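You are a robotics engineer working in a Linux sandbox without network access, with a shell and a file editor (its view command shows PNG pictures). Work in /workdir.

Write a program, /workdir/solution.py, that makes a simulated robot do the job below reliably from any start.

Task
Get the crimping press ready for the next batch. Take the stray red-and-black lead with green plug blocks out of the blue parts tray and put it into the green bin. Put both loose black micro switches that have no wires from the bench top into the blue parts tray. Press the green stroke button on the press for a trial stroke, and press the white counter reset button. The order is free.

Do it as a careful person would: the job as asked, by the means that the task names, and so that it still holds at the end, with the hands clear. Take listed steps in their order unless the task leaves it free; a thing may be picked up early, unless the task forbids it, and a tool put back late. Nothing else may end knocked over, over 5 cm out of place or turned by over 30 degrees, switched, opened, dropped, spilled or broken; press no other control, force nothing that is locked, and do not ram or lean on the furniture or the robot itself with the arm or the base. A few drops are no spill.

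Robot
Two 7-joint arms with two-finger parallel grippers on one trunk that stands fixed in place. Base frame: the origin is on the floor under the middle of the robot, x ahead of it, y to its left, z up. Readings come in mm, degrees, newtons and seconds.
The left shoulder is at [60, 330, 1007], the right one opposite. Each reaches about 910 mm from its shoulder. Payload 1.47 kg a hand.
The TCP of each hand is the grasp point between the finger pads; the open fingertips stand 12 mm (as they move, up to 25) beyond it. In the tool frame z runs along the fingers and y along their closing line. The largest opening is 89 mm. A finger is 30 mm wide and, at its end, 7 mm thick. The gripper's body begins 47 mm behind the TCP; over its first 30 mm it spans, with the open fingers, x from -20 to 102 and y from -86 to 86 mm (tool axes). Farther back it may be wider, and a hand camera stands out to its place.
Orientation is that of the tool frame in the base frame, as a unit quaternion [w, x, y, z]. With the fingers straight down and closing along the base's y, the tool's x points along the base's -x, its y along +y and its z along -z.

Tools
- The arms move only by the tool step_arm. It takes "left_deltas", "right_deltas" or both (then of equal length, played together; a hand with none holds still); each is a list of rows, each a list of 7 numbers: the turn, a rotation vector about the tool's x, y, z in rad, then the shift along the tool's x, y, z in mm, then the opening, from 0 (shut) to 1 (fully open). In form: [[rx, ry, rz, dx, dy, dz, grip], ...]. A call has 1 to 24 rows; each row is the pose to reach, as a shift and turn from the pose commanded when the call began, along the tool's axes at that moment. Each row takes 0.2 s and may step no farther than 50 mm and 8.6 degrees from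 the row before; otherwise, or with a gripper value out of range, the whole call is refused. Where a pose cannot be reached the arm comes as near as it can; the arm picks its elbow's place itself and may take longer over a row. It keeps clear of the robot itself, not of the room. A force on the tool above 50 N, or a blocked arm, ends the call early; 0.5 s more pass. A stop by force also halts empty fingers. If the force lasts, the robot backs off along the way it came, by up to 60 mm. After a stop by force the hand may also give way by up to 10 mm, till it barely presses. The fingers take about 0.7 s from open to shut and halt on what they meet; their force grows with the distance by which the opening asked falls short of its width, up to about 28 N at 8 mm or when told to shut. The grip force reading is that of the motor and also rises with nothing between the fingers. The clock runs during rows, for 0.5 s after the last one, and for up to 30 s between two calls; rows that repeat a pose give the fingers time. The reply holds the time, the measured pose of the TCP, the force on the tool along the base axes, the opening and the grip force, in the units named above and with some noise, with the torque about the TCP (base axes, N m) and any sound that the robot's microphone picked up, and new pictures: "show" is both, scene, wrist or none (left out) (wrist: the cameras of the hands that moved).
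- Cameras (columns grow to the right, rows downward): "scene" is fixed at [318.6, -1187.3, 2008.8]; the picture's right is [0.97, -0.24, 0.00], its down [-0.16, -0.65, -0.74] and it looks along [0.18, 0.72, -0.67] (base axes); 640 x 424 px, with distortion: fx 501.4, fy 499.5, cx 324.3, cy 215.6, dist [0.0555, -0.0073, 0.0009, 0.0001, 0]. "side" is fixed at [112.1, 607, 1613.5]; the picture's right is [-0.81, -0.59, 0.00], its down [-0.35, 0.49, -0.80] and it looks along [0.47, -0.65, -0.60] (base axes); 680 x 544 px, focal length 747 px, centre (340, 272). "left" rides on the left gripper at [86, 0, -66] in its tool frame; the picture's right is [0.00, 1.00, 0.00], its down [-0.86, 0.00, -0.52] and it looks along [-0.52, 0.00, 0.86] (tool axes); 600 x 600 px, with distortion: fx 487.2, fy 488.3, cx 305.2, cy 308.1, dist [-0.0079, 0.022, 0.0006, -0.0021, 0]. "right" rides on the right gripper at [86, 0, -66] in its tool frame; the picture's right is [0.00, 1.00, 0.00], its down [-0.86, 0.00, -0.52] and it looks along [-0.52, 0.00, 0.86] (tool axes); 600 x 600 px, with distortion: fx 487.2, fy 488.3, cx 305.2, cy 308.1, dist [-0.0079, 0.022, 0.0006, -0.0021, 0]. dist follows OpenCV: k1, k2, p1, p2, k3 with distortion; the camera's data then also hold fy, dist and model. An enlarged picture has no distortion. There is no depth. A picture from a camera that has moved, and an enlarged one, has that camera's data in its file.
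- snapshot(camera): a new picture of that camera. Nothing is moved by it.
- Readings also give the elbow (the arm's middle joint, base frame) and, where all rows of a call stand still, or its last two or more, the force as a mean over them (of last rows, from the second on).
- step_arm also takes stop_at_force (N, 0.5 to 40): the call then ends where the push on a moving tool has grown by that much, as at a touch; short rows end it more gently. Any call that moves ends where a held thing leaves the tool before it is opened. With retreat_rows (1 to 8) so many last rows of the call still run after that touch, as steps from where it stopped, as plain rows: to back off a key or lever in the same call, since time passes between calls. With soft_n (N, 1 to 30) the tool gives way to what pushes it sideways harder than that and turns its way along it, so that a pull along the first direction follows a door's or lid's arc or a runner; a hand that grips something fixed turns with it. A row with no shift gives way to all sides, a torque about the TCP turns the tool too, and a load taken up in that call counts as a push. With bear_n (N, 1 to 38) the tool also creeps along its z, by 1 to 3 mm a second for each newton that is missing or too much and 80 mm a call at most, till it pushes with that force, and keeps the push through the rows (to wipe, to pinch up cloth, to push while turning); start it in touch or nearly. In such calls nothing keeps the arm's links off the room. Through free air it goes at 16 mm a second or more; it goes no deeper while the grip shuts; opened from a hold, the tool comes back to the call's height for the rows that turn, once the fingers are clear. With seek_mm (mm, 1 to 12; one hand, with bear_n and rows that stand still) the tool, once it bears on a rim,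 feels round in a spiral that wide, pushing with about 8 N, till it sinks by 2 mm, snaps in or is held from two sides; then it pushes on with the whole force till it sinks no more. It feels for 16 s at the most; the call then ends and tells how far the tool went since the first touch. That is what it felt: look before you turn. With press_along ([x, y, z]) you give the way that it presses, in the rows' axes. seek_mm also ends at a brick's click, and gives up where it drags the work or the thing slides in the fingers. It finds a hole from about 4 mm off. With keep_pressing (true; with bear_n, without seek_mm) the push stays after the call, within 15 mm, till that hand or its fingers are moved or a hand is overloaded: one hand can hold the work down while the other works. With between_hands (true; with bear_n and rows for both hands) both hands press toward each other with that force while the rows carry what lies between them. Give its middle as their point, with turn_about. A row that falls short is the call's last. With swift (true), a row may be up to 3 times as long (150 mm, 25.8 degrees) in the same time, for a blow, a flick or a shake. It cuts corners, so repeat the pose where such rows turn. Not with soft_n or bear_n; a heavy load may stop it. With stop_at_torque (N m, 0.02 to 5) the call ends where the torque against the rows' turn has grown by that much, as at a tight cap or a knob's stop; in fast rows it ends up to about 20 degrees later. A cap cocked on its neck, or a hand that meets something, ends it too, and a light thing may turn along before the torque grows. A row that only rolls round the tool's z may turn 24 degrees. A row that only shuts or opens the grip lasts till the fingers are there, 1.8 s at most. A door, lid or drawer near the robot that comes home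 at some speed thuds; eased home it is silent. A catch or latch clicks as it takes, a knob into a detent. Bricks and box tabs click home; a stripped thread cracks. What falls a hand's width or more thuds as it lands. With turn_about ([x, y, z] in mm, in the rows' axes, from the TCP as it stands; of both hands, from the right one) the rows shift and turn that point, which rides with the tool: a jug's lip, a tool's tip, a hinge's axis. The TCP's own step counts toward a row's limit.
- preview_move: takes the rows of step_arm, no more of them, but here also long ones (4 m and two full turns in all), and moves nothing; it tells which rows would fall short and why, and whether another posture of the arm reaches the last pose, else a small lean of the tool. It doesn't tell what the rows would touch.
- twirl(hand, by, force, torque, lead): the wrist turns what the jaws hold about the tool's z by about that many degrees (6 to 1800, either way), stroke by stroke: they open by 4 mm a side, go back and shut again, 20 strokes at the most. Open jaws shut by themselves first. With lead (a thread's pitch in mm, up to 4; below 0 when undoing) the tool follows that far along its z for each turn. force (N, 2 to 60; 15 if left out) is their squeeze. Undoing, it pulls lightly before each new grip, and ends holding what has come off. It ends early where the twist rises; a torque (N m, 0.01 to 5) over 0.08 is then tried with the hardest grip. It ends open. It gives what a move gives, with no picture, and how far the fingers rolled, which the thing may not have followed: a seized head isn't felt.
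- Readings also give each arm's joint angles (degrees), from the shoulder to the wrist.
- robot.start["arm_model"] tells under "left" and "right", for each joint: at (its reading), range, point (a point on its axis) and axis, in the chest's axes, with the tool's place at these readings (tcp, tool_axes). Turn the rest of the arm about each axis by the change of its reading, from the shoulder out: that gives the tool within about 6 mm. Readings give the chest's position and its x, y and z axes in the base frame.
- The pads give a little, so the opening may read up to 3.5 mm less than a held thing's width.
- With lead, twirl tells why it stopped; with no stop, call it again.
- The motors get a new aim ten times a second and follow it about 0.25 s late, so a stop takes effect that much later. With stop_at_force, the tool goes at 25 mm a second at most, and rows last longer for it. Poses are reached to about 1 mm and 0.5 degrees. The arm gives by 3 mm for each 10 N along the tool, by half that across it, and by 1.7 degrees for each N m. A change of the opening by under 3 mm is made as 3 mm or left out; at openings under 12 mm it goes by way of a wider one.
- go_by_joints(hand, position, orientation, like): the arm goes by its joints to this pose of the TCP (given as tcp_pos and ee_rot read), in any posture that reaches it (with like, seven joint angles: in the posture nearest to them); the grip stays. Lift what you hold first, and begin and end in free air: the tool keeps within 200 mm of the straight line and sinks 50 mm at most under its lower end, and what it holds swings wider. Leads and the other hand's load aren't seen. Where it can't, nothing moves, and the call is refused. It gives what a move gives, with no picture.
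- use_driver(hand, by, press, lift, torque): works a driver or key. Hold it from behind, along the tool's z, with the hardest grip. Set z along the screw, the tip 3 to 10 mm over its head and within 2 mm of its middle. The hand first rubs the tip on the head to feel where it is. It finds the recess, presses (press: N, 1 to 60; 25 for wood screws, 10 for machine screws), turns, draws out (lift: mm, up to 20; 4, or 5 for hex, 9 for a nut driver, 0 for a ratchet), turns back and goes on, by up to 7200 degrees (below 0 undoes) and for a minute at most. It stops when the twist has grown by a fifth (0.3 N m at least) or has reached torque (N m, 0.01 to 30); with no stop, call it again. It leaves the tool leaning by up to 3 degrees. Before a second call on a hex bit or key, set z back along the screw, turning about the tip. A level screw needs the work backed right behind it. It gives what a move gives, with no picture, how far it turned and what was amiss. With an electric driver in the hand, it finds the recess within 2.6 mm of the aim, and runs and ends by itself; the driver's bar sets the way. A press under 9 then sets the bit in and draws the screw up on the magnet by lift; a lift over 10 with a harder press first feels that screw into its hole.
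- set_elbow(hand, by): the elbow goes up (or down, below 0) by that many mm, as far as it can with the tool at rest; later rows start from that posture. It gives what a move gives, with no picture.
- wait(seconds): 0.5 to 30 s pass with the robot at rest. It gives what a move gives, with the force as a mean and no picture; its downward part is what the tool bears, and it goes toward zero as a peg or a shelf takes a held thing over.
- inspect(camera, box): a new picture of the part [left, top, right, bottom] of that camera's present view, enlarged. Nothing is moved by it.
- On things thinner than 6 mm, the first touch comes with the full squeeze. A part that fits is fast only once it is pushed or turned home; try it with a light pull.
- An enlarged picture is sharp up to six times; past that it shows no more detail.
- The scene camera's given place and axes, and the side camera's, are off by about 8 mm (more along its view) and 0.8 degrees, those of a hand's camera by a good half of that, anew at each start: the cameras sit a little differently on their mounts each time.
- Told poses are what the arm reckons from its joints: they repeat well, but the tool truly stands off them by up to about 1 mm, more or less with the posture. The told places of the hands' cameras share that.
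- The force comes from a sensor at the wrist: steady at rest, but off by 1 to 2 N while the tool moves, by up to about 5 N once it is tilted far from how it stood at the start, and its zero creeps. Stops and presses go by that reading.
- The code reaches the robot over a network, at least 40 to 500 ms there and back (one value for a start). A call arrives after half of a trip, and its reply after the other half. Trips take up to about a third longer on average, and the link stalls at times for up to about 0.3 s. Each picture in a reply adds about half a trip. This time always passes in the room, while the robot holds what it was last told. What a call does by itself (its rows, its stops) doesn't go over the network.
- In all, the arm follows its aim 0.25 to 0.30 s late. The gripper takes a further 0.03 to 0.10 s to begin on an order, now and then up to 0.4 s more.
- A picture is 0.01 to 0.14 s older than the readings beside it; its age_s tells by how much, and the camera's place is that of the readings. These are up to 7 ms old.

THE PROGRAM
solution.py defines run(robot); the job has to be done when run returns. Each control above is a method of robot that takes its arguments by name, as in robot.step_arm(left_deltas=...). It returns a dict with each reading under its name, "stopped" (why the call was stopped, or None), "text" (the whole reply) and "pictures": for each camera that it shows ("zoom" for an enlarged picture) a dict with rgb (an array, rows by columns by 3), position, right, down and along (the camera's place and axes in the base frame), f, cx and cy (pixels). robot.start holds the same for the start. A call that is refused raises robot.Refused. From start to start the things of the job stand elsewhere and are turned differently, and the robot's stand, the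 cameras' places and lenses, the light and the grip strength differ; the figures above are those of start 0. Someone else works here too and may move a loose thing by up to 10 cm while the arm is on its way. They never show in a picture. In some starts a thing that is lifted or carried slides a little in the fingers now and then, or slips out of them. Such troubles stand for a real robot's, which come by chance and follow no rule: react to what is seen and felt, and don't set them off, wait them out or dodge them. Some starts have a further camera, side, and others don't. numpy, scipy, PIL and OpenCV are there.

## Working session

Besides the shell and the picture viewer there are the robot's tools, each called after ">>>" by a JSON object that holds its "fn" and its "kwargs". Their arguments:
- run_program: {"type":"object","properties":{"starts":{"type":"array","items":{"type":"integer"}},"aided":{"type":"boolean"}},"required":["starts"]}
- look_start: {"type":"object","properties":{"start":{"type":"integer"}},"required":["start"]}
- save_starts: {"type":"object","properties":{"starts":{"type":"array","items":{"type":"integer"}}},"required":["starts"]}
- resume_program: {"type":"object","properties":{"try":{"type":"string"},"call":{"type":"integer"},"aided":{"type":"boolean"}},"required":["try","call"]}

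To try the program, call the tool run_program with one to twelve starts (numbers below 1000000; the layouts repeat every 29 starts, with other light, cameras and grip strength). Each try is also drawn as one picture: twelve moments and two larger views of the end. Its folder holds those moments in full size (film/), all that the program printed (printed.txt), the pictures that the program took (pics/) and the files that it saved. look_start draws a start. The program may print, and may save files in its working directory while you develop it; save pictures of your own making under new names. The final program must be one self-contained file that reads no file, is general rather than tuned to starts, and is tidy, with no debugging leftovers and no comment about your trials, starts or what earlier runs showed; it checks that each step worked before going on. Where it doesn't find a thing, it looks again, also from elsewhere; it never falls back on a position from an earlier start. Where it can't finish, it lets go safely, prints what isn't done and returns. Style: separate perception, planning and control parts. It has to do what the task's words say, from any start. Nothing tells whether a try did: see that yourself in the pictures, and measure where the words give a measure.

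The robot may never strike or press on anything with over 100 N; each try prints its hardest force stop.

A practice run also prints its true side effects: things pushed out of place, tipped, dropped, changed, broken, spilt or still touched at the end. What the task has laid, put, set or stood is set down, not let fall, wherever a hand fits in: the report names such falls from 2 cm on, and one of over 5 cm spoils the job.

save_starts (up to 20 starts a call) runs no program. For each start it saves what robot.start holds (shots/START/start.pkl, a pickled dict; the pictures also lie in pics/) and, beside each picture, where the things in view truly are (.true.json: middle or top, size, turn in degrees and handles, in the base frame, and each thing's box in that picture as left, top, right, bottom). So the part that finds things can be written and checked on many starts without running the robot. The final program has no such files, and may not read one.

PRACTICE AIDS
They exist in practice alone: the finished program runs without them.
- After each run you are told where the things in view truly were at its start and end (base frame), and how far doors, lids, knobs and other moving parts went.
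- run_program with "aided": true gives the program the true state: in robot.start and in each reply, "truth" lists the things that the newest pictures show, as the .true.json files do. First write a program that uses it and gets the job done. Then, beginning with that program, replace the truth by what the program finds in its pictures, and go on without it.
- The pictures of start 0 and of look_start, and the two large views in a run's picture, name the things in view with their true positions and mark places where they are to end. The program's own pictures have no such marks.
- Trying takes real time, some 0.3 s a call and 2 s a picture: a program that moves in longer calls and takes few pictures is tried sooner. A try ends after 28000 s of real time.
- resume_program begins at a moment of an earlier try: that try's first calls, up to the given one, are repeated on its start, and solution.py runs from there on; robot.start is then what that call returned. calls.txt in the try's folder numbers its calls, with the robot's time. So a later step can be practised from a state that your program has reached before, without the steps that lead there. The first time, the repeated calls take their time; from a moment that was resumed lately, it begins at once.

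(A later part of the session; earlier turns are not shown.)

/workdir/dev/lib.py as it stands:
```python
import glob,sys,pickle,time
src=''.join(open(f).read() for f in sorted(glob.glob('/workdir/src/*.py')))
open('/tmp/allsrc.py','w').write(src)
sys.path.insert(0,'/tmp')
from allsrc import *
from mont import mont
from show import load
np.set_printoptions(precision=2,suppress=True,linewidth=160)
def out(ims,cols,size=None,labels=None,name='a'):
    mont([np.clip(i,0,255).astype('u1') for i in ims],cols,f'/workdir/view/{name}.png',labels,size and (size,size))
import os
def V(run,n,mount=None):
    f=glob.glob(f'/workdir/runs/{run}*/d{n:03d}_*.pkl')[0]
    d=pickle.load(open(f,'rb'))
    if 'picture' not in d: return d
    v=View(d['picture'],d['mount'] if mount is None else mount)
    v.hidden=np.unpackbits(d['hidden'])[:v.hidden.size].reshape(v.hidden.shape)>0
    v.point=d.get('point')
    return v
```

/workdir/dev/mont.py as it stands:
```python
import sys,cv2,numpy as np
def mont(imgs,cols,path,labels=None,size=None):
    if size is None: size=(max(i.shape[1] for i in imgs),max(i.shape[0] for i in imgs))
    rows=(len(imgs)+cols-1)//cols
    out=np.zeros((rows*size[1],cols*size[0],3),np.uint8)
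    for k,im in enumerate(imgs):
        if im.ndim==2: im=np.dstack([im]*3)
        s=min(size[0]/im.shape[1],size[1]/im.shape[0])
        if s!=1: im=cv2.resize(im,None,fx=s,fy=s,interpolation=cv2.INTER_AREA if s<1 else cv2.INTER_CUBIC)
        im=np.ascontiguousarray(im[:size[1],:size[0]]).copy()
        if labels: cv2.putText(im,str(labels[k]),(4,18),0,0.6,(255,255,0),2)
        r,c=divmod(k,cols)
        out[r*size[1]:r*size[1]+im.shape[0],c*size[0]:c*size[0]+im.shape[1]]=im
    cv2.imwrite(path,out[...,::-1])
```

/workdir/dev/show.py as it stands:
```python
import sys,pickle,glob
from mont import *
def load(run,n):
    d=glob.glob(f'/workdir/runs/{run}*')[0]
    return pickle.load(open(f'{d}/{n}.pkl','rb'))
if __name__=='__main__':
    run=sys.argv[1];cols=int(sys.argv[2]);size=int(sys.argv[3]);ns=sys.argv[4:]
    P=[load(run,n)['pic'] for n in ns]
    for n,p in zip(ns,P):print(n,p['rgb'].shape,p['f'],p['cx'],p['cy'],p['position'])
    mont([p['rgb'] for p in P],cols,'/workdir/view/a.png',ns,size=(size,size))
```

>>> {"fn": "run_program", "kwargs": {"starts": [15,18,10,3,12,13], "aided": true}}

```text
start 15: the program ran to its end; ended at 414 s after 225 calls; force stops 0; side effects: spare switch was dropped, not set down; spare micro switch was let fall 9 cm into its place; picture: runs/011_start15/film.png
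truly, at the start (base frame, mm): ferrite of the front lead middle [771.0, -69.0, 822.0], turned -71.0 degrees; parts bin middle [567.0, -381.0, 812.0], turned 90.0 degrees; spare micro switch middle [532.0, -201.0, 753.0], turned -10.0 degrees; parts tray middle [805.0, -39.0, 790.0], turned -79.0 degrees; spare micro switch middle [516.0, -246.0, 753.0], turned 57.0 degrees; stroke button middle [660.0, 198.0, 1128.0], slid to -0.0 (shut 0.0, open 4.0); counter reset button middle [660.0, 248.0, 1128.0], slid to -0.0 (shut 0.0, open 4.0); terminal reel middle [619.0, 300.0, 1500.0], turned to 0.0 degrees (shut -190.0, open 360.0); press power switch middle [656.0, 299.0, 1128.0], turned to 90.0 degrees (shut 0.0, open 90.0)
truly, at the end (base frame, mm): ferrite of the front lead middle [771.0, -69.0, 822.0], turned -71.0 degrees; parts bin middle [567.0, -381.0, 812.0], turned 90.0 degrees; spare micro switch middle [816.0, -194.0, 765.0], turned -169.0 degrees; parts tray middle [805.0, -39.0, 790.0], turned -79.0 degrees; spare micro switch middle [763.0, -167.0, 818.0], turned 58.0 degrees; stroke button middle [660.0, 198.0, 1128.0], slid to -0.0 (shut 0.0, open 4.0); counter reset button middle [660.0, 248.0, 1128.0], slid to -0.0 (shut 0.0, open 4.0); press power switch middle [656.0, 299.0, 1128.0], turned to 90.0 degrees (shut 0.0, open 90.0)
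truly, parts that move: stroke button slides from 0 (shut) to 4 (open) mm: -0 at the start, -0 to -0 on the way, -0 at the end; counter reset button slides from 0 (shut) to 4 (open) mm: -0 at the start, -0 to -0 on the way, -0 at the end; terminal reel turns from -190 (shut) to 360 (open) degrees: 0 at the start, 0 to 0 on the way, 0 at the end; press power switch turns from 0 (shut) to 90 (open) degrees: 90 at the start, 90 to 90 on the way, 90 at the end; press ram slides from 0 (shut) to 30 (open) mm: 0 at the start, 0 to 0 on the way, 0 at the end; ninth switch lever turns from 0 (shut) to 16 (open) degrees: -0 at the start, -0 to -0 on the way, -0 at the end; fourteenth switch lever turns from 0 (shut) to 16 (open) degrees: -0 at the start, -0 to -0 on the way, -0 at the end; first switch lever turns from 0 (shut) to 16 (open) degrees: -0 at the start, -0 to -0 on the way, -0 at the end
drop 6 [ 706.1 -171.4  883.7]
switch: it slipped out of the fingers
switch: no loose switch was found
A switch slipped out over the tray and is nowhere on the bench, so it lies in the tray.

start 18: the program ran to its end; ended at 450 s after 257 calls; force stops 0; side effects: spare switch was dropped, not set down; spare micro switch was let fall 9 cm into its place; picture: runs/011_start18/film.png
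truly, at the start (base frame, mm): ferrite of the front lead middle [719.0, -20.0, 822.0], turned -66.0 degrees; parts bin middle [566.0, -452.0, 812.0], turned -177.0 degrees; spare micro switch middle [423.0, -254.0, 753.0], turned -16.0 degrees; parts tray middle [753.0, 11.0, 790.0], turned -79.0 degrees; spare micro switch middle [635.0, -267.0, 753.0], turned 77.0 degrees; stroke button middle [610.0, 248.0, 1128.0], slid to -0.0 (shut 0.0, open 4.0); counter reset button middle [610.0, 298.0, 1128.0], slid to -0.0 (shut 0.0, open 4.0); terminal reel middle [569.0, 350.0, 1500.0], turned to 0.0 degrees (shut -190.0, open 360.0); press power switch middle [606.0, 349.0, 1128.0], turned to 90.0 degrees (shut 0.0, open 90.0)
truly, at the end (base frame, mm): ferrite of the front lead middle [719.0, -20.0, 822.0], turned -66.0 degrees; parts bin middle [566.0, -452.0, 812.0], turned -177.0 degrees; spare micro switch middle [714.0, -109.0, 818.0], turned -16.0 degrees; parts tray middle [753.0, 11.0, 790.0], turned -79.0 degrees; spare micro switch middle [679.0, -155.0, 768.0], turned 103.0 degrees; stroke button middle [610.0, 248.0, 1128.0], slid to -0.0 (shut 0.0, open 4.0); counter reset button middle [610.0, 298.0, 1128.0], slid to -0.0 (shut 0.0, open 4.0); press power switch middle [606.0, 349.0, 1128.0], turned to 90.0 degrees (shut 0.0, open 90.0); terminal reel middle [569.0, 350.0, 1500.0], turned to 0.0 degrees (shut -190.0, open 360.0); press ram middle [619.0, 287.0, 944.0], slid to 0.0 (shut 0.0, open 30.0)
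truly, parts that move: stroke button slides from 0 (shut) to 4 (open) mm: -0 at the start, -0 to -0 on the way, -0 at the end; counter reset button slides from 0 (shut) to 4 (open) mm: -0 at the start, -0 to -0 on the way, -0 at the end; terminal reel turns from -190 (shut) to 360 (open) degrees: 0 at the start, 0 to 0 on the way, 0 at the end; press power switch turns from 0 (shut) to 90 (open) degrees: 90 at the start, 90 to 90 on the way, 90 at the end; press ram slides from 0 (shut) to 30 (open) mm: 0 at the start, 0 to 0 on the way, 0 at the end; sixteenth switch lever turns from 0 (shut) to 16 (open) degrees: -0 at the start, -0 to -0 on the way, -0 at the end; ninth switch lever turns from 0 (shut) to 16 (open) degrees: -0 at the start, -0 to -0 on the way, -0 at the end; fourteenth switch lever turns from 0 (shut) to 16 (open) degrees: -0 at the start, -0 to -0 on the way, -0 at the end
drop 30 [ 692.6 -154.6  884. ]
switch: it slipped out of the fingers
switch: no loose switch was found
A switch slipped out over the tray and is nowhere on the bench, so it lies in the tray.

start 10: the program ran to its end; ended at 598 s after 338 calls; force stops 0; side effects: none; picture: runs/011_start10/film.png
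truly, at the start (base frame, mm): ferrite of the front lead middle [722.0, -69.0, 822.0], turned -71.0 degrees; parts bin middle [509.0, -517.0, 812.0], turned 64.0 degrees; spare micro switch middle [596.0, -310.0, 753.0], turned 24.0 degrees; parts tray middle [755.0, -39.0, 790.0], turned -78.0 degrees; spare micro switch middle [446.0, -205.0, 753.0], turned 134.0 degrees; stroke button middle [610.0, 198.0, 1128.0], slid to -0.0 (shut 0.0, open 4.0); press power switch middle [606.0, 299.0, 1128.0], turned to 90.0 degrees (shut 0.0, open 90.0); terminal reel middle [569.0, 300.0, 1500.0], turned to 0.0 degrees (shut -190.0, open 360.0); press ram middle [619.0, 237.0, 944.0], slid to 0.0 (shut 0.0, open 30.0)
truly, at the end (base frame, mm): ferrite of the front lead middle [727.0, -68.0, 822.0], turned -72.0 degrees; parts bin middle [509.0, -517.0, 812.0], turned 64.0 degrees; spare micro switch middle [719.0, -160.0, 819.0], turned 22.0 degrees; parts tray middle [755.0, -39.0, 790.0], turned -78.0 degrees; spare micro switch middle [697.0, -163.0, 821.0], turned -76.0 degrees; stroke button middle [610.0, 198.0, 1128.0], slid to -0.0 (shut 0.0, open 4.0); counter reset button middle [610.0, 248.0, 1128.0], slid to -0.0 (shut 0.0, open 4.0); press power switch middle [606.0, 299.0, 1128.0], turned to 90.0 degrees (shut 0.0, open 90.0); terminal reel middle [569.0, 300.0, 1500.0], turned to 0.0 degrees (shut -190.0, open 360.0)
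truly, parts that move: stroke button slides from 0 (shut) to 4 (open) mm: -0 at the start, -0 to -0 on the way, -0 at the end; press power switch turns from 0 (shut) to 90 (open) degrees: 90 at the start, 90 to 90 on the way, 90 at the end; terminal reel turns from -190 (shut) to 360 (open) degrees: 0 at the start, 0 to 0 on the way, 0 at the end; press ram slides from 0 (shut) to 30 (open) mm: 0 at the start, 0 to 0 on the way, 0 at the end; counter reset button slides from 0 (shut) to 4 (open) mm: -0 at the start, -0 to -0 on the way, -0 at the end; sixteenth switch lever turns from 0 (shut) to 16 (open) degrees: -0 at the start, -0 to -0 on the way, -0 at the end; ninth switch lever turns from 0 (shut) to 16 (open) degrees: -0 at the start, -0 to -0 on the way, -0 at the end; fourteenth switch lever turns from 0 (shut) to 16 (open) degrees: -0 at the start, -0 to -0 on the way, -0 at the end
drop -3 [ 646.  -172.8  877.6]
switch: it slipped out of the fingers
switch: the way into the container was blocked
switch: no loose switch was found
A switch slipped out over the tray and is nowhere on the bench, so it lies in the tray.

start 3: the program ran to its end; ended at 289 s after 141 calls; force stops 0; side effects: none; picture: runs/011_start3/film.png
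truly, at the start (base frame, mm): ferrite of the front lead middle [724.0, -19.0, 822.0], turned -69.0 degrees; parts bin middle [513.0, -557.0, 812.0], turned -162.0 degrees; spare micro switch middle [602.0, -340.0, 753.0], turned -93.0 degrees; parts tray middle [754.0, 11.0, 790.0], turned -78.0 degrees; spare micro switch middle [552.0, -335.0, 753.0], turned 147.0 degrees; stroke button middle [610.0, 248.0, 1128.0], slid to -0.0 (shut 0.0, open 4.0); counter reset button middle [610.0, 298.0, 1128.0], slid to -0.0 (shut 0.0, open 4.0); press power switch middle [606.0, 349.0, 1128.0], turned to 90.0 degrees (shut 0.0, open 90.0); terminal reel middle [569.0, 350.0, 1500.0], turned to 0.0 degrees (shut -190.0, open 360.0); press ram middle [619.0, 287.0, 944.0], slid to 0.0 (shut 0.0, open 30.0)
truly, at the end (base frame, mm): ferrite of the front lead middle [724.0, -19.0, 822.0], turned -69.0 degrees; parts bin middle [513.0, -557.0, 812.0], turned -162.0 degrees; spare micro switch middle [715.0, -106.0, 818.0], turned -92.0 degrees; parts tray middle [754.0, 11.0, 790.0], turned -78.0 degrees; spare micro switch middle [700.0, -23.0, 818.0], turned 158.0 degrees; stroke button middle [610.0, 248.0, 1128.0], slid to -0.0 (shut 0.0, open 4.0); counter reset button middle [610.0, 298.0, 1128.0], slid to -0.0 (shut 0.0, open 4.0); press power switch middle [606.0, 349.0, 1128.0], turned to 90.0 degrees (shut 0.0, open 90.0); terminal reel middle [569.0, 350.0, 1500.0], turned to 0.0 degrees (shut -190.0, open 360.0); press ram middle [619.0, 287.0, 944.0], slid to 0.0 (shut 0.0, open 30.0)
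truly, parts that move: stroke button slides from 0 (shut) to 4 (open) mm: -0 at the start, -0 to -0 on the way, -0 at the end; counter reset button slides from 0 (shut) to 4 (open) mm: -0 at the start, -0 to -0 on the way, -0 at the end; press power switch turns from 0 (shut) to 90 (open) degrees: 90 at the start, 90 to 90 on the way, 90 at the end; terminal reel turns from -190 (shut) to 360 (open) degrees: 0 at the start, 0 to 0 on the way, 0 at the end; press ram slides from 0 (shut) to 30 (open) mm: 0 at the start, 0 to 0 on the way, 0 at the end; sixteenth switch lever turns from 0 (shut) to 16 (open) degrees: -0 at the start, -0 to -0 on the way, -0 at the end; ninth switch lever turns from 0 (shut) to 16 (open) degrees: -0 at the start, -0 to -0 on the way, -0 at the end; seventh switch lever turns from 0 (shut) to 16 (open) degrees: -0 at the start, -0 to -0 on the way, -0 at the end
drop -12 [ 650.5 -199.1  884.2]
switch: it slipped out of the fingers

start 12: the program ran to its end; ended at 332 s after 153 calls; force stops 0; side effects: none; picture: runs/011_start12/film.png
truly, at the start (base frame, mm): ferrite of the front lead middle [688.0, -56.0, 822.0], turned -83.0 degrees; parts bin middle [529.0, -599.0, 812.0], turned -170.0 degrees; spare micro switch middle [478.0, -200.0, 753.0], turned -82.0 degrees; parts tray middle [704.0, -39.0, 790.0], turned -79.0 degrees; spare micro switch middle [620.0, -387.0, 753.0], turned -51.0 degrees; stroke button middle [560.0, 198.0, 1128.0], slid to -0.0 (shut 0.0, open 4.0); counter reset button middle [560.0, 248.0, 1128.0], slid to -0.0 (shut 0.0, open 4.0); press power switch middle [556.0, 299.0, 1128.0], turned to 90.0 degrees (shut 0.0, open 90.0); terminal reel middle [519.0, 300.0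, 1500.0], turned to 0.0 degrees (shut -190.0, open 360.0); press ram middle [569.0, 237.0, 944.0], slid to 0.0 (shut 0.0, open 30.0)
truly, at the end (base frame, mm): ferrite of the front lead middle [688.0, -56.0, 822.0], turned -83.0 degrees; parts bin middle [529.0, -599.0, 812.0], turned -170.0 degrees; spare micro switch middle [652.0, -85.0, 818.0], turned -82.0 degrees; parts tray middle [704.0, -39.0, 790.0], turned -79.0 degrees; spare micro switch middle [663.0, -149.0, 818.0], turned -48.0 degrees; stroke button middle [560.0, 198.0, 1128.0], slid to -0.0 (shut 0.0, open 4.0); counter reset button middle [560.0, 248.0, 1128.0], slid to -0.0 (shut 0.0, open 4.0); press power switch middle [556.0, 299.0, 1128.0], turned to 90.0 degrees (shut 0.0, open 90.0); terminal reel middle [519.0, 300.0, 1500.0], turned to 0.0 degrees (shut -190.0, open 360.0); press ram middle [569.0, 237.0, 944.0], slid to 0.0 (shut 0.0, open 30.0); check sheet middle [646.0, 415.0, 951.0], turned -92.0 degrees
truly, parts that move: stroke button slides from 0 (shut) to 4 (open) mm: -0 at the start, -0 to -0 on the way, -0 at the end; counter reset button slides from 0 (shut) to 4 (open) mm: -0 at the start, -0 to -0 on the way, -0 at the end; press power switch turns from 0 (shut) to 90 (open) degrees: 90 at the start, 90 to 90 on the way, 90 at the end; terminal reel turns from -190 (shut) to 360 (open) degrees: 0 at the start, 0 to 0 on the way, 0 at the end; press ram slides from 0 (shut) to 30 (open) mm: 0 at the start, 0 to 0 on the way, 0 at the end; ninth switch lever turns from 0 (shut) to 16 (open) degrees: -0 at the start, -0 to -0 on the way, -0 at the end; seventh switch lever turns from 0 (shut) to 16 (open) degrees: -0 at the start, -0 to -0 on the way, -0 at the end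; eighth switch lever turns from 0 (shut) to 16 (open) degrees: -0 at the start, -0 to -0 on the way, -0 at the end
drop -22 [ 646.9 -257.2  881.3]
switch: it slipped out of the fingers

start 13: the program ran to its end; ended at 417 s after 235 calls; force stops 0; side effects: spare micro switch was let fall 3 cm into its place; picture: runs/011_start13/film.png
truly, at the start (base frame, mm): ferrite of the front lead middle [769.0, -120.0, 822.0], turned -70.0 degrees; parts bin middle [604.0, -660.0, 812.0], turned 8.0 degrees; spare micro switch middle [548.0, -469.0, 753.0], turned 167.0 degrees; parts tray middle [803.0, -91.0, 790.0], turned -78.0 degrees; spare micro switch middle [556.0, -396.0, 753.0], turned 65.0 degrees; stroke button middle [660.0, 148.0, 1128.0], slid to -0.0 (shut 0.0, open 4.0); counter reset button middle [660.0, 198.0, 1128.0], slid to -0.0 (shut 0.0, open 4.0); press power switch middle [656.0, 249.0, 1128.0], turned to 90.0 degrees (shut 0.0, open 90.0); terminal reel middle [619.0, 250.0, 1500.0], turned to 0.0 degrees (shut -190.0, open 360.0); press ram middle [669.0, 187.0, 944.0], slid to 0.0 (shut 0.0, open 30.0)
truly, at the end (base frame, mm): ferrite of the front lead middle [769.0, -120.0, 822.0], turned -70.0 degrees; parts bin middle [604.0, -660.0, 812.0], turned 8.0 degrees; spare micro switch middle [732.0, -254.0, 765.0], turned 108.0 degrees; parts tray middle [803.0, -91.0, 790.0], turned -78.0 degrees; spare micro switch middle [770.0, -210.0, 818.0], turned 64.0 degrees; stroke button middle [660.0, 148.0, 1128.0], slid to -0.0 (shut 0.0, open 4.0); counter reset button middle [660.0, 198.0, 1128.0], slid to -0.0 (shut 0.0, open 4.0); press power switch middle [656.0, 249.0, 1128.0], turned to 90.0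 degrees (shut 0.0, open 90.0)
truly, parts that move: stroke button slides from 0 (shut) to 4 (open) mm: -0 at the start, -0 to -0 on the way, -0 at the end; counter reset button slides from 0 (shut) to 4 (open) mm: -0 at the start, -0 to -0 on the way, -0 at the end; press power switch turns from 0 (shut) to 90 (open) degrees: 90 at the start, 90 to 90 on the way, 90 at the end; terminal reel turns from -190 (shut) to 360 (open) degrees: 0 at the start, 0 to 0 on the way, 0 at the end; press ram slides from 0 (shut) to 30 (open) mm: 0 at the start, 0 to 0 on the way, 0 at the end; ninth switch lever turns from 0 (shut) to 16 (open) degrees: -0 at the start, -0 to -0 on the way, -0 at the end; seventh switch lever turns from 0 (shut) to 16 (open) degrees: -0 at the start, -0 to -0 on the way, -0 at the end; fourteenth switch lever turns from 0 (shut) to 16 (open) degrees: -0 at the start, -0 to -0 on the way, -0 at the end
drop 0 [ 711.3 -275.1  880. ]
switch: it slipped out of the fingers
switch: no loose switch was found
A switch slipped out over the tray and is nowhere on the bench, so it lies in the tray.
```

```bash
cd /workdir; n=$(grep -n "was blocked" runs/011_start10/log.txt | head -1 | cut -d: -f1); sed -n "$((n-75)),$((n+6))p" runs/011_start10/log.txt | cut -c1-165
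```

```text
  r t228 n2 [ 520.9 -118.3  877.1] y90 l0 m1.1 [ 26  13  -1 116   0  50 -66] F [-0.2  0.3  0. ] w20.8 e [ 166 -280 1281]  
  r t230 n5 [706.2 -86.9 877.3] y90 l0 m0.6 [ 21  52  -1  53   1  74 -70] F [0.1 0.5 0.2] w20.8 e [ 307 -236 1144]  
  r t231 n1 [706.2 -87.1 876.8] y90 l0 m0.8 [ 21  52  -1  54   1  74 -70] F [-0.2  0.2 -0.1] w20.8 e [ 307 -236 1144]  
  look 39
> is_still_there 0.0s True
  r t232 n1 [706.4 -88.9 877.8] y90 l0 m1.4 [ 21  52  -1  54   1  74 -70] F [-0.1  0.3 -0.3] w20.8 e [ 307 -237 1145]  
  r t232 n1 [706.  -87.3 877.6] y90 l0 m0.6 [ 21  52  -1  55   0  73 -70] F [-0.2  0.2 -0.2] w20.8 e [ 305 -236 1147]  
  r t234 n6 [707.1 -86.8 853.6] y90 l1 m3.3 [ 21  52  -1  58   0  69 -70] F [0.  0.1 4. ] w20.8 e [ 307 -236 1144]  
  r t236 n24 [707.  -86.9 853.6] y90 l1 m28.7 [ 21  52  -1  58   0  69 -70] F [-0.1  0.2  0.9] w20.8 e [ 307 -236 1145]  STOP
  r t237 n3 [705.9 -87.3 854. ] y90 l0 m1.5 [ 21  53  -1  57   0  70 -70] F [-0.1  0.3  0.3] w20.8 e [ 308 -236 1142]  
  r t238 n2 [706.2 -87.2 876.3] y90 l0 m1.3 [ 21  52   0  54   0  74 -70] F [-0.1  0.3 -0.4] w20.8 e [ 307 -236 1145]  
  r t241 n9 [ 578.7  -17.  1110. ] y122 l25 m1.0 [ 18   7  11  93   8  57 -97] F [-0.4  0.1 -0.2] w20.8 e [ 141 -293 1291]  
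  look 40
  r t243 n3 [ 492.9  -69.2 1126.7] y122 l25 m1.0 [  17  -13   10  112   13   58 -101] F [-0.2  0.1 -0.1] w20.8 e [  44 -326 1304]  
  r t248 n22 [ 561.  -151.1 1127.4] y-15 l17 m1.3 [ 4 -3 16 99 -3 67 36] F [-0.2  0.6  0. ] w20.8 e [  96 -313 1302]  
  r t250 n10 [ 593.4 -191.1 1127.4] y-78 l18 m1.3 [  3   2  16  93 -11  70  98] F [-0.3  0.3 -0.2] w20.8 e [ 122 -312 1298]  
  r t252 n3 [ 689.  -164.4 1127.1] y-77 l18 m0.6 [  8  26  15  61 -17  79 100] F [-0.1  0.4 -0.5] w20.8 e [ 231 -291 1247]  
  look 41
> find_container 0.1s [757.2 -38.5 744.7] 101.9
> plan_into_tray 0.1s [706.  -86.7 834.5] y-77 lean[0. 0.]
  r t255 n6 [705.9 -87.2 878.3] y-77 l0 m0.9 [ 13  53  14  54 -12  75 103] F [ 0.2  0.2 -0.2] w20.8 e [ 314 -256 1143]  
  look 42
> is_still_there 0.0s True
  r t257 n1 [706.1 -86.3 876.8] y-77 l0 m0.9 [ 14  53  14  53 -12  75 103] F [-0.1  0.2 -0.1] w20.8 e [ 315 -255 1142]  
  r t257 n1 [705.8 -87.1 876.9] y-77 l0 m0.8 [ 13  53  14  54 -12  74 103] F [ 0.   0.  -0.3] w20.8 e [ 314 -256 1143]  
  r t259 n6 [706.2 -86.4 853.1] y-77 l0 m2.6 [ 13  54  14  56 -12  71 103] F [-0.7 -0.1  3.6] w20.8 e [ 316 -256 1140]  
  r t261 n24 [706.4 -86.6 851. ] y-77 l0 m26.1 [ 14  54  14  56 -12  71 103] F [-0.3  0.   0.1] w20.8 e [ 317 -256 1137]  STOP
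  r t262 n3 [706.4 -86.3 851.2] y-77 l0 m0.4 [ 14  54  14  56 -12  71 103] F [-0.3  0.2 -0.1] w20.8 e [ 317 -256 1138]  
  r t263 n2 [706.  -87.7 877.3] y-77 l0 m1.0 [ 14  53  14  54 -11  74 102] F [-0.2  0.1 -0.2] w20.8 e [ 314 -255 1143]  
  r t268 n22 [ 619.5  -39.  1031.2] y57 l16 m1.4 [-12  24  47  88 -14  60 -21] F [0.1 0.  0.1] w20.8 e [ 218 -324 1259]  
  r t271 n11 [ 578.6  -15.7 1110. ] y123 l24 m1.2 [-30  16  67  93 -10  57 -86] F [-0.3  0.1 -0.3] w20.8 e [ 171 -338 1283]  
  look 43
  r t273 n3 [ 492.6  -67.5 1127.3] y123 l24 m0.5 [ -38  -23   54  110   35   66 -116] F [ 0.   0.6 -0.1] w20.8 e [  17 -242 1288]  
  r t278 n22 [ 561.4 -150.8 1126.7] y-15 l17 m0.9 [-81 -40  72  96  43  80   6] F [-0.1  0.4 -0.2] w20.8 e [  81 -150 1243]  
  r t281 n10 [ 592.  -189.4 1127.5] y-77 l18 m0.4 [-94 -51  71  90  50  87  61] F [-0.4  0.6  0.2] w20.8 e [ 127 -118 1205]  
  r t282 n3 [ 688.9 -163.7 1128.4] y-77 l18 m0.9 [-123  -52   90   58   54   91   70] F [ 0.   0.3 -0.2] w20.8 e [ 229 -165 1188]  
  look 44
> find_container 0.1s [757.1 -38.3 744.7] 101.8
> plan_into_tray 0.1s [705.8 -86.4 834.5] y-77 lean[0. 0.]
  r t284 n6 [706.5 -86.8 878.3] y-77 l0 m1.1 [-133  -70  107   50   64   90   78] F [0.2 0.1 0.3] w20.8 e [ 287 -157 1091]  
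  look 45
> is_still_there 0.0s True
  r t285 n1 [704.9 -86.3 876.3] y-77 l0 m1.5 [-133  -70  108   50   64   90   78] F [ 0.1  0.1 -0.1] w20.8 e [ 288 -158 1090]  
  r t286 n1 [705.8 -87.1 877.4] y-77 l0 m0.7 [-132  -70  108   51   64   89   77] F [-0.2  0.3  0.1] w20.8 e [ 285 -155 1092]  
  r t288 n6 [705.7 -86.3 850.2] y-77 l0 m0.4 [-131  -72  108   54   65   87   76] F [ 0.   0.2 -0.2] w20.8 e [ 284 -149 1083]  
  r t289 n24 [705.7 -86.1 850. ] y-77 l0 m27.5 [-131  -72  108   54   65   87   76] F [-0.2  0.1  0.2] w20.8 e [ 284 -149 1082]  STOP
  r t291 n3 [705.8 -86.2 850. ] y-77 l0 m0.2 [-131  -72  108   54   65   87   76] F [-0.1  0.2  0.1] w20.8 e [ 284 -149 1082]  
  r t292 n2 [706.4 -86.5 878. ] y-77 l0 m0.8 [-134  -71  108   48   64   91   78] F [ 0.2  0.2 -0.2] w20.8 e [ 291 -161 1089]  
  r t297 n22 [ 619.7  -38.9 1031.5] y56 l17 m1.1 [-103  -40  105   85   51   74  -56] F [ 0.   0.3 -0.1] w20.8 e [ 154 -149 1224]  
  r t300 n11 [ 578.1  -15.9 1109.4] y123 l24 m0.6 [ -88  -22  103   91   37   64 -114] F [-0.1  0.2 -0.2] w20.8 e [ 107 -209 1275]  
  look 46
  r t302 n3 [ 492.5  -67.8 1127. ] y123 l24 m0.6 [ -41  -25   55  110   37   67 -117] F [ 0.  -0.1  0.2] w20.8 e [  16 -235 1286]  
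  r t307 n22 [ 561.1 -150.4 1127.5] y-15 l17 m0.8 [-82 -43  71  96  46  82   5] F [ 0.1  0.4 -0.3] w20.8 e [  82 -139 1234]  
  r t309 n10 [ 591.9 -188.9 1127.3] y-77 l18 m0.5 [-95 -52  71  89  51  88  61] F [-0.1  0.2 -0.2] w20.8 e [ 130 -114 1199]  
  r t310 n3 [ 689.2 -162.9 1127.9] y-77 l17 m1.1 [-124  -53   88   57   57   93   70] F [0.1 0.4 0. ] w20.8 e [ 233 -164 1183]  
  look 47
> find_container 0.1s [757.4 -38.1 744.7] 101.7
> plan_into_tray 0.1s [706.1 -86.1 834.5] y-77 lean[0. 0.]
  r t313 n6 [707.7 -88.  877.8] y-77 l1 m2.5 [-132  -71  105   50   66   90   77] F [-0.1  0.  -0.1] w20.8 e [ 287 -155 1088]  
  look 48
> is_still_there 0.0s True
  r t314 n1 [706.1 -86.3 877.7] y-77 l0 m0.6 [-133  -71  105   49   66   91   77] F [ 0.2 -0.1  0. ] w20.8 e [ 289 -158 1087]  
  r t316 n6 [706.1 -85.2 850.3] y-77 l0 m1.0 [-131  -73  106   53   67   88   76] F [-0.5  0.2  0.5] w20.8 e [ 285 -149 1078]  
  r t317 n24 [706.2 -85.7 850. ] y-78 l0 m27.5 [-131  -73  106   53   67   88   76] F [-0.3  0.1  0.3] w20.8 e [ 285 -149 1078]  STOP
  r t318 n3 [706.3 -85.6 850. ] y-78 l0 m0.2 [-131  -73  106   53   67   88   76] F [-0.2  0.1  0. ] w20.8 e [ 285 -149 1078]  
  r t319 n2 [705.5 -86.5 877.3] y-77 l0 m1.0 [-133  -71  105   50   66   91   77] F [ 0.   0.2 -0.4] w20.8 e [ 289 -157 1087]  
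  r t324 n22 [ 619.7  -37.8 1031.5] y56 l17 m1.6 [-102  -42  102   84   54   76  -58] F [ 0.2  0.  -0.4] w20.8 e [ 153 -141 1217]  
  r t327 n11 [ 578.5  -15.4 1108.7] y123 l25 m0.5 [ -86  -25   99   92   41   66 -116] F [ 0.   0.1 -0.3] w20.8 e [ 104 -197 1270]  
  look 49
  r t329 n3 [ 493.5  -67.8 1128.1] y122 l25 m0.9 [ -47  -29   58  110   42   69 -120] F [ 0.1  0.2 -0.2] w20.8 e [  13 -214 1277]  
  r t334 n22 [ 561.1 -151.  1127.9] y-15 l17 m0.4 [-85 -47  69  95  50  86   3] F [ 0.   0.2 -0.1] w20.8 e [  90 -126 1221]  
  r t337 n10 [ 592.3 -188.6 1128.3] y-77 l18 m0.8 [-98 -57  68  89  56  92  58] F [0.  0.1 0.1] w20.8 e [ 139 -105 1185]  
  r t338 n3 [ 689.2 -162.  1127.4] y-77 l18 m1.1 [-123  -55   85   57   60   94   69] F [ 0.   0.5 -0.3] w20.8 e [ 234 -160 1178]  
  look 50
> find_container 0.1s [757.1 -39.4 744.7] 102.0
## switch: the way into the container was blocked
  r t344 n24 [ 688.8 -162.6 1055.8] y-77 l18 m0.7 [-115  -60   84   73   62   85   65] F [ 0.   0.1 -0.3] w20.8 e [ 213 -123 1157]  
  r t349 n24 [ 689.7 -162.   983.2] y-77 l18 m0.9 [-111  -66   87   83   67   78   61] F [ 0.1  0.1 -0.1] w20.8 e [ 203 -100 1130]  
  r t354 n24 [ 689.1 -162.4  912. ] y-77 l18 m0.4 [-109  -70   92   90   71   71   59] F [ 0.1  0.3 -0.2] w20.8 e [ 199  -86 1106]  
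  r t360 n24 [ 689.5 -161.5  845. ] y-77 l18 m4.7 [-109  -75   96   92   76   66   58] F [-0.1  0.1  0.5] w20.8 e [ 201  -77 1077]  STOP
  r t361 n3 [ 689.6 -161.3  845.1] y-77 l18 m0.3 [-109  -75   96   92   77   66   58] F [0.  0.3 0.1] w20.8 e [ 201  -77 1077]  
  r t363 n3 [ 689.7 -161.7  845.8] y-77 l18 m0.8 [-109  -75   96   92   76   66   58] F [0.7 0.3 1.8] w26.4 e [ 201  -77 1078]  
```

```bash
cd /workdir/dev && cat > /tmp/t.py <<'E'
import sys; sys.path.insert(0,'/workdir/dev')
from lib import *
ims=[V('011_start10',n).rgb for n in (39,40,41)]
fs=sorted(glob.glob('/workdir/runs/011_start10/d*_look_right.pkl'))
ims+= [V('011_start10',int(os.path.basename(f)[1:4])).rgb for f in fs if 51<=int(os.path.basename(f)[1:4])<=54][1:4]
out(ims,3)
E
python3 /tmp/t.py
```

```text
(no output)
```

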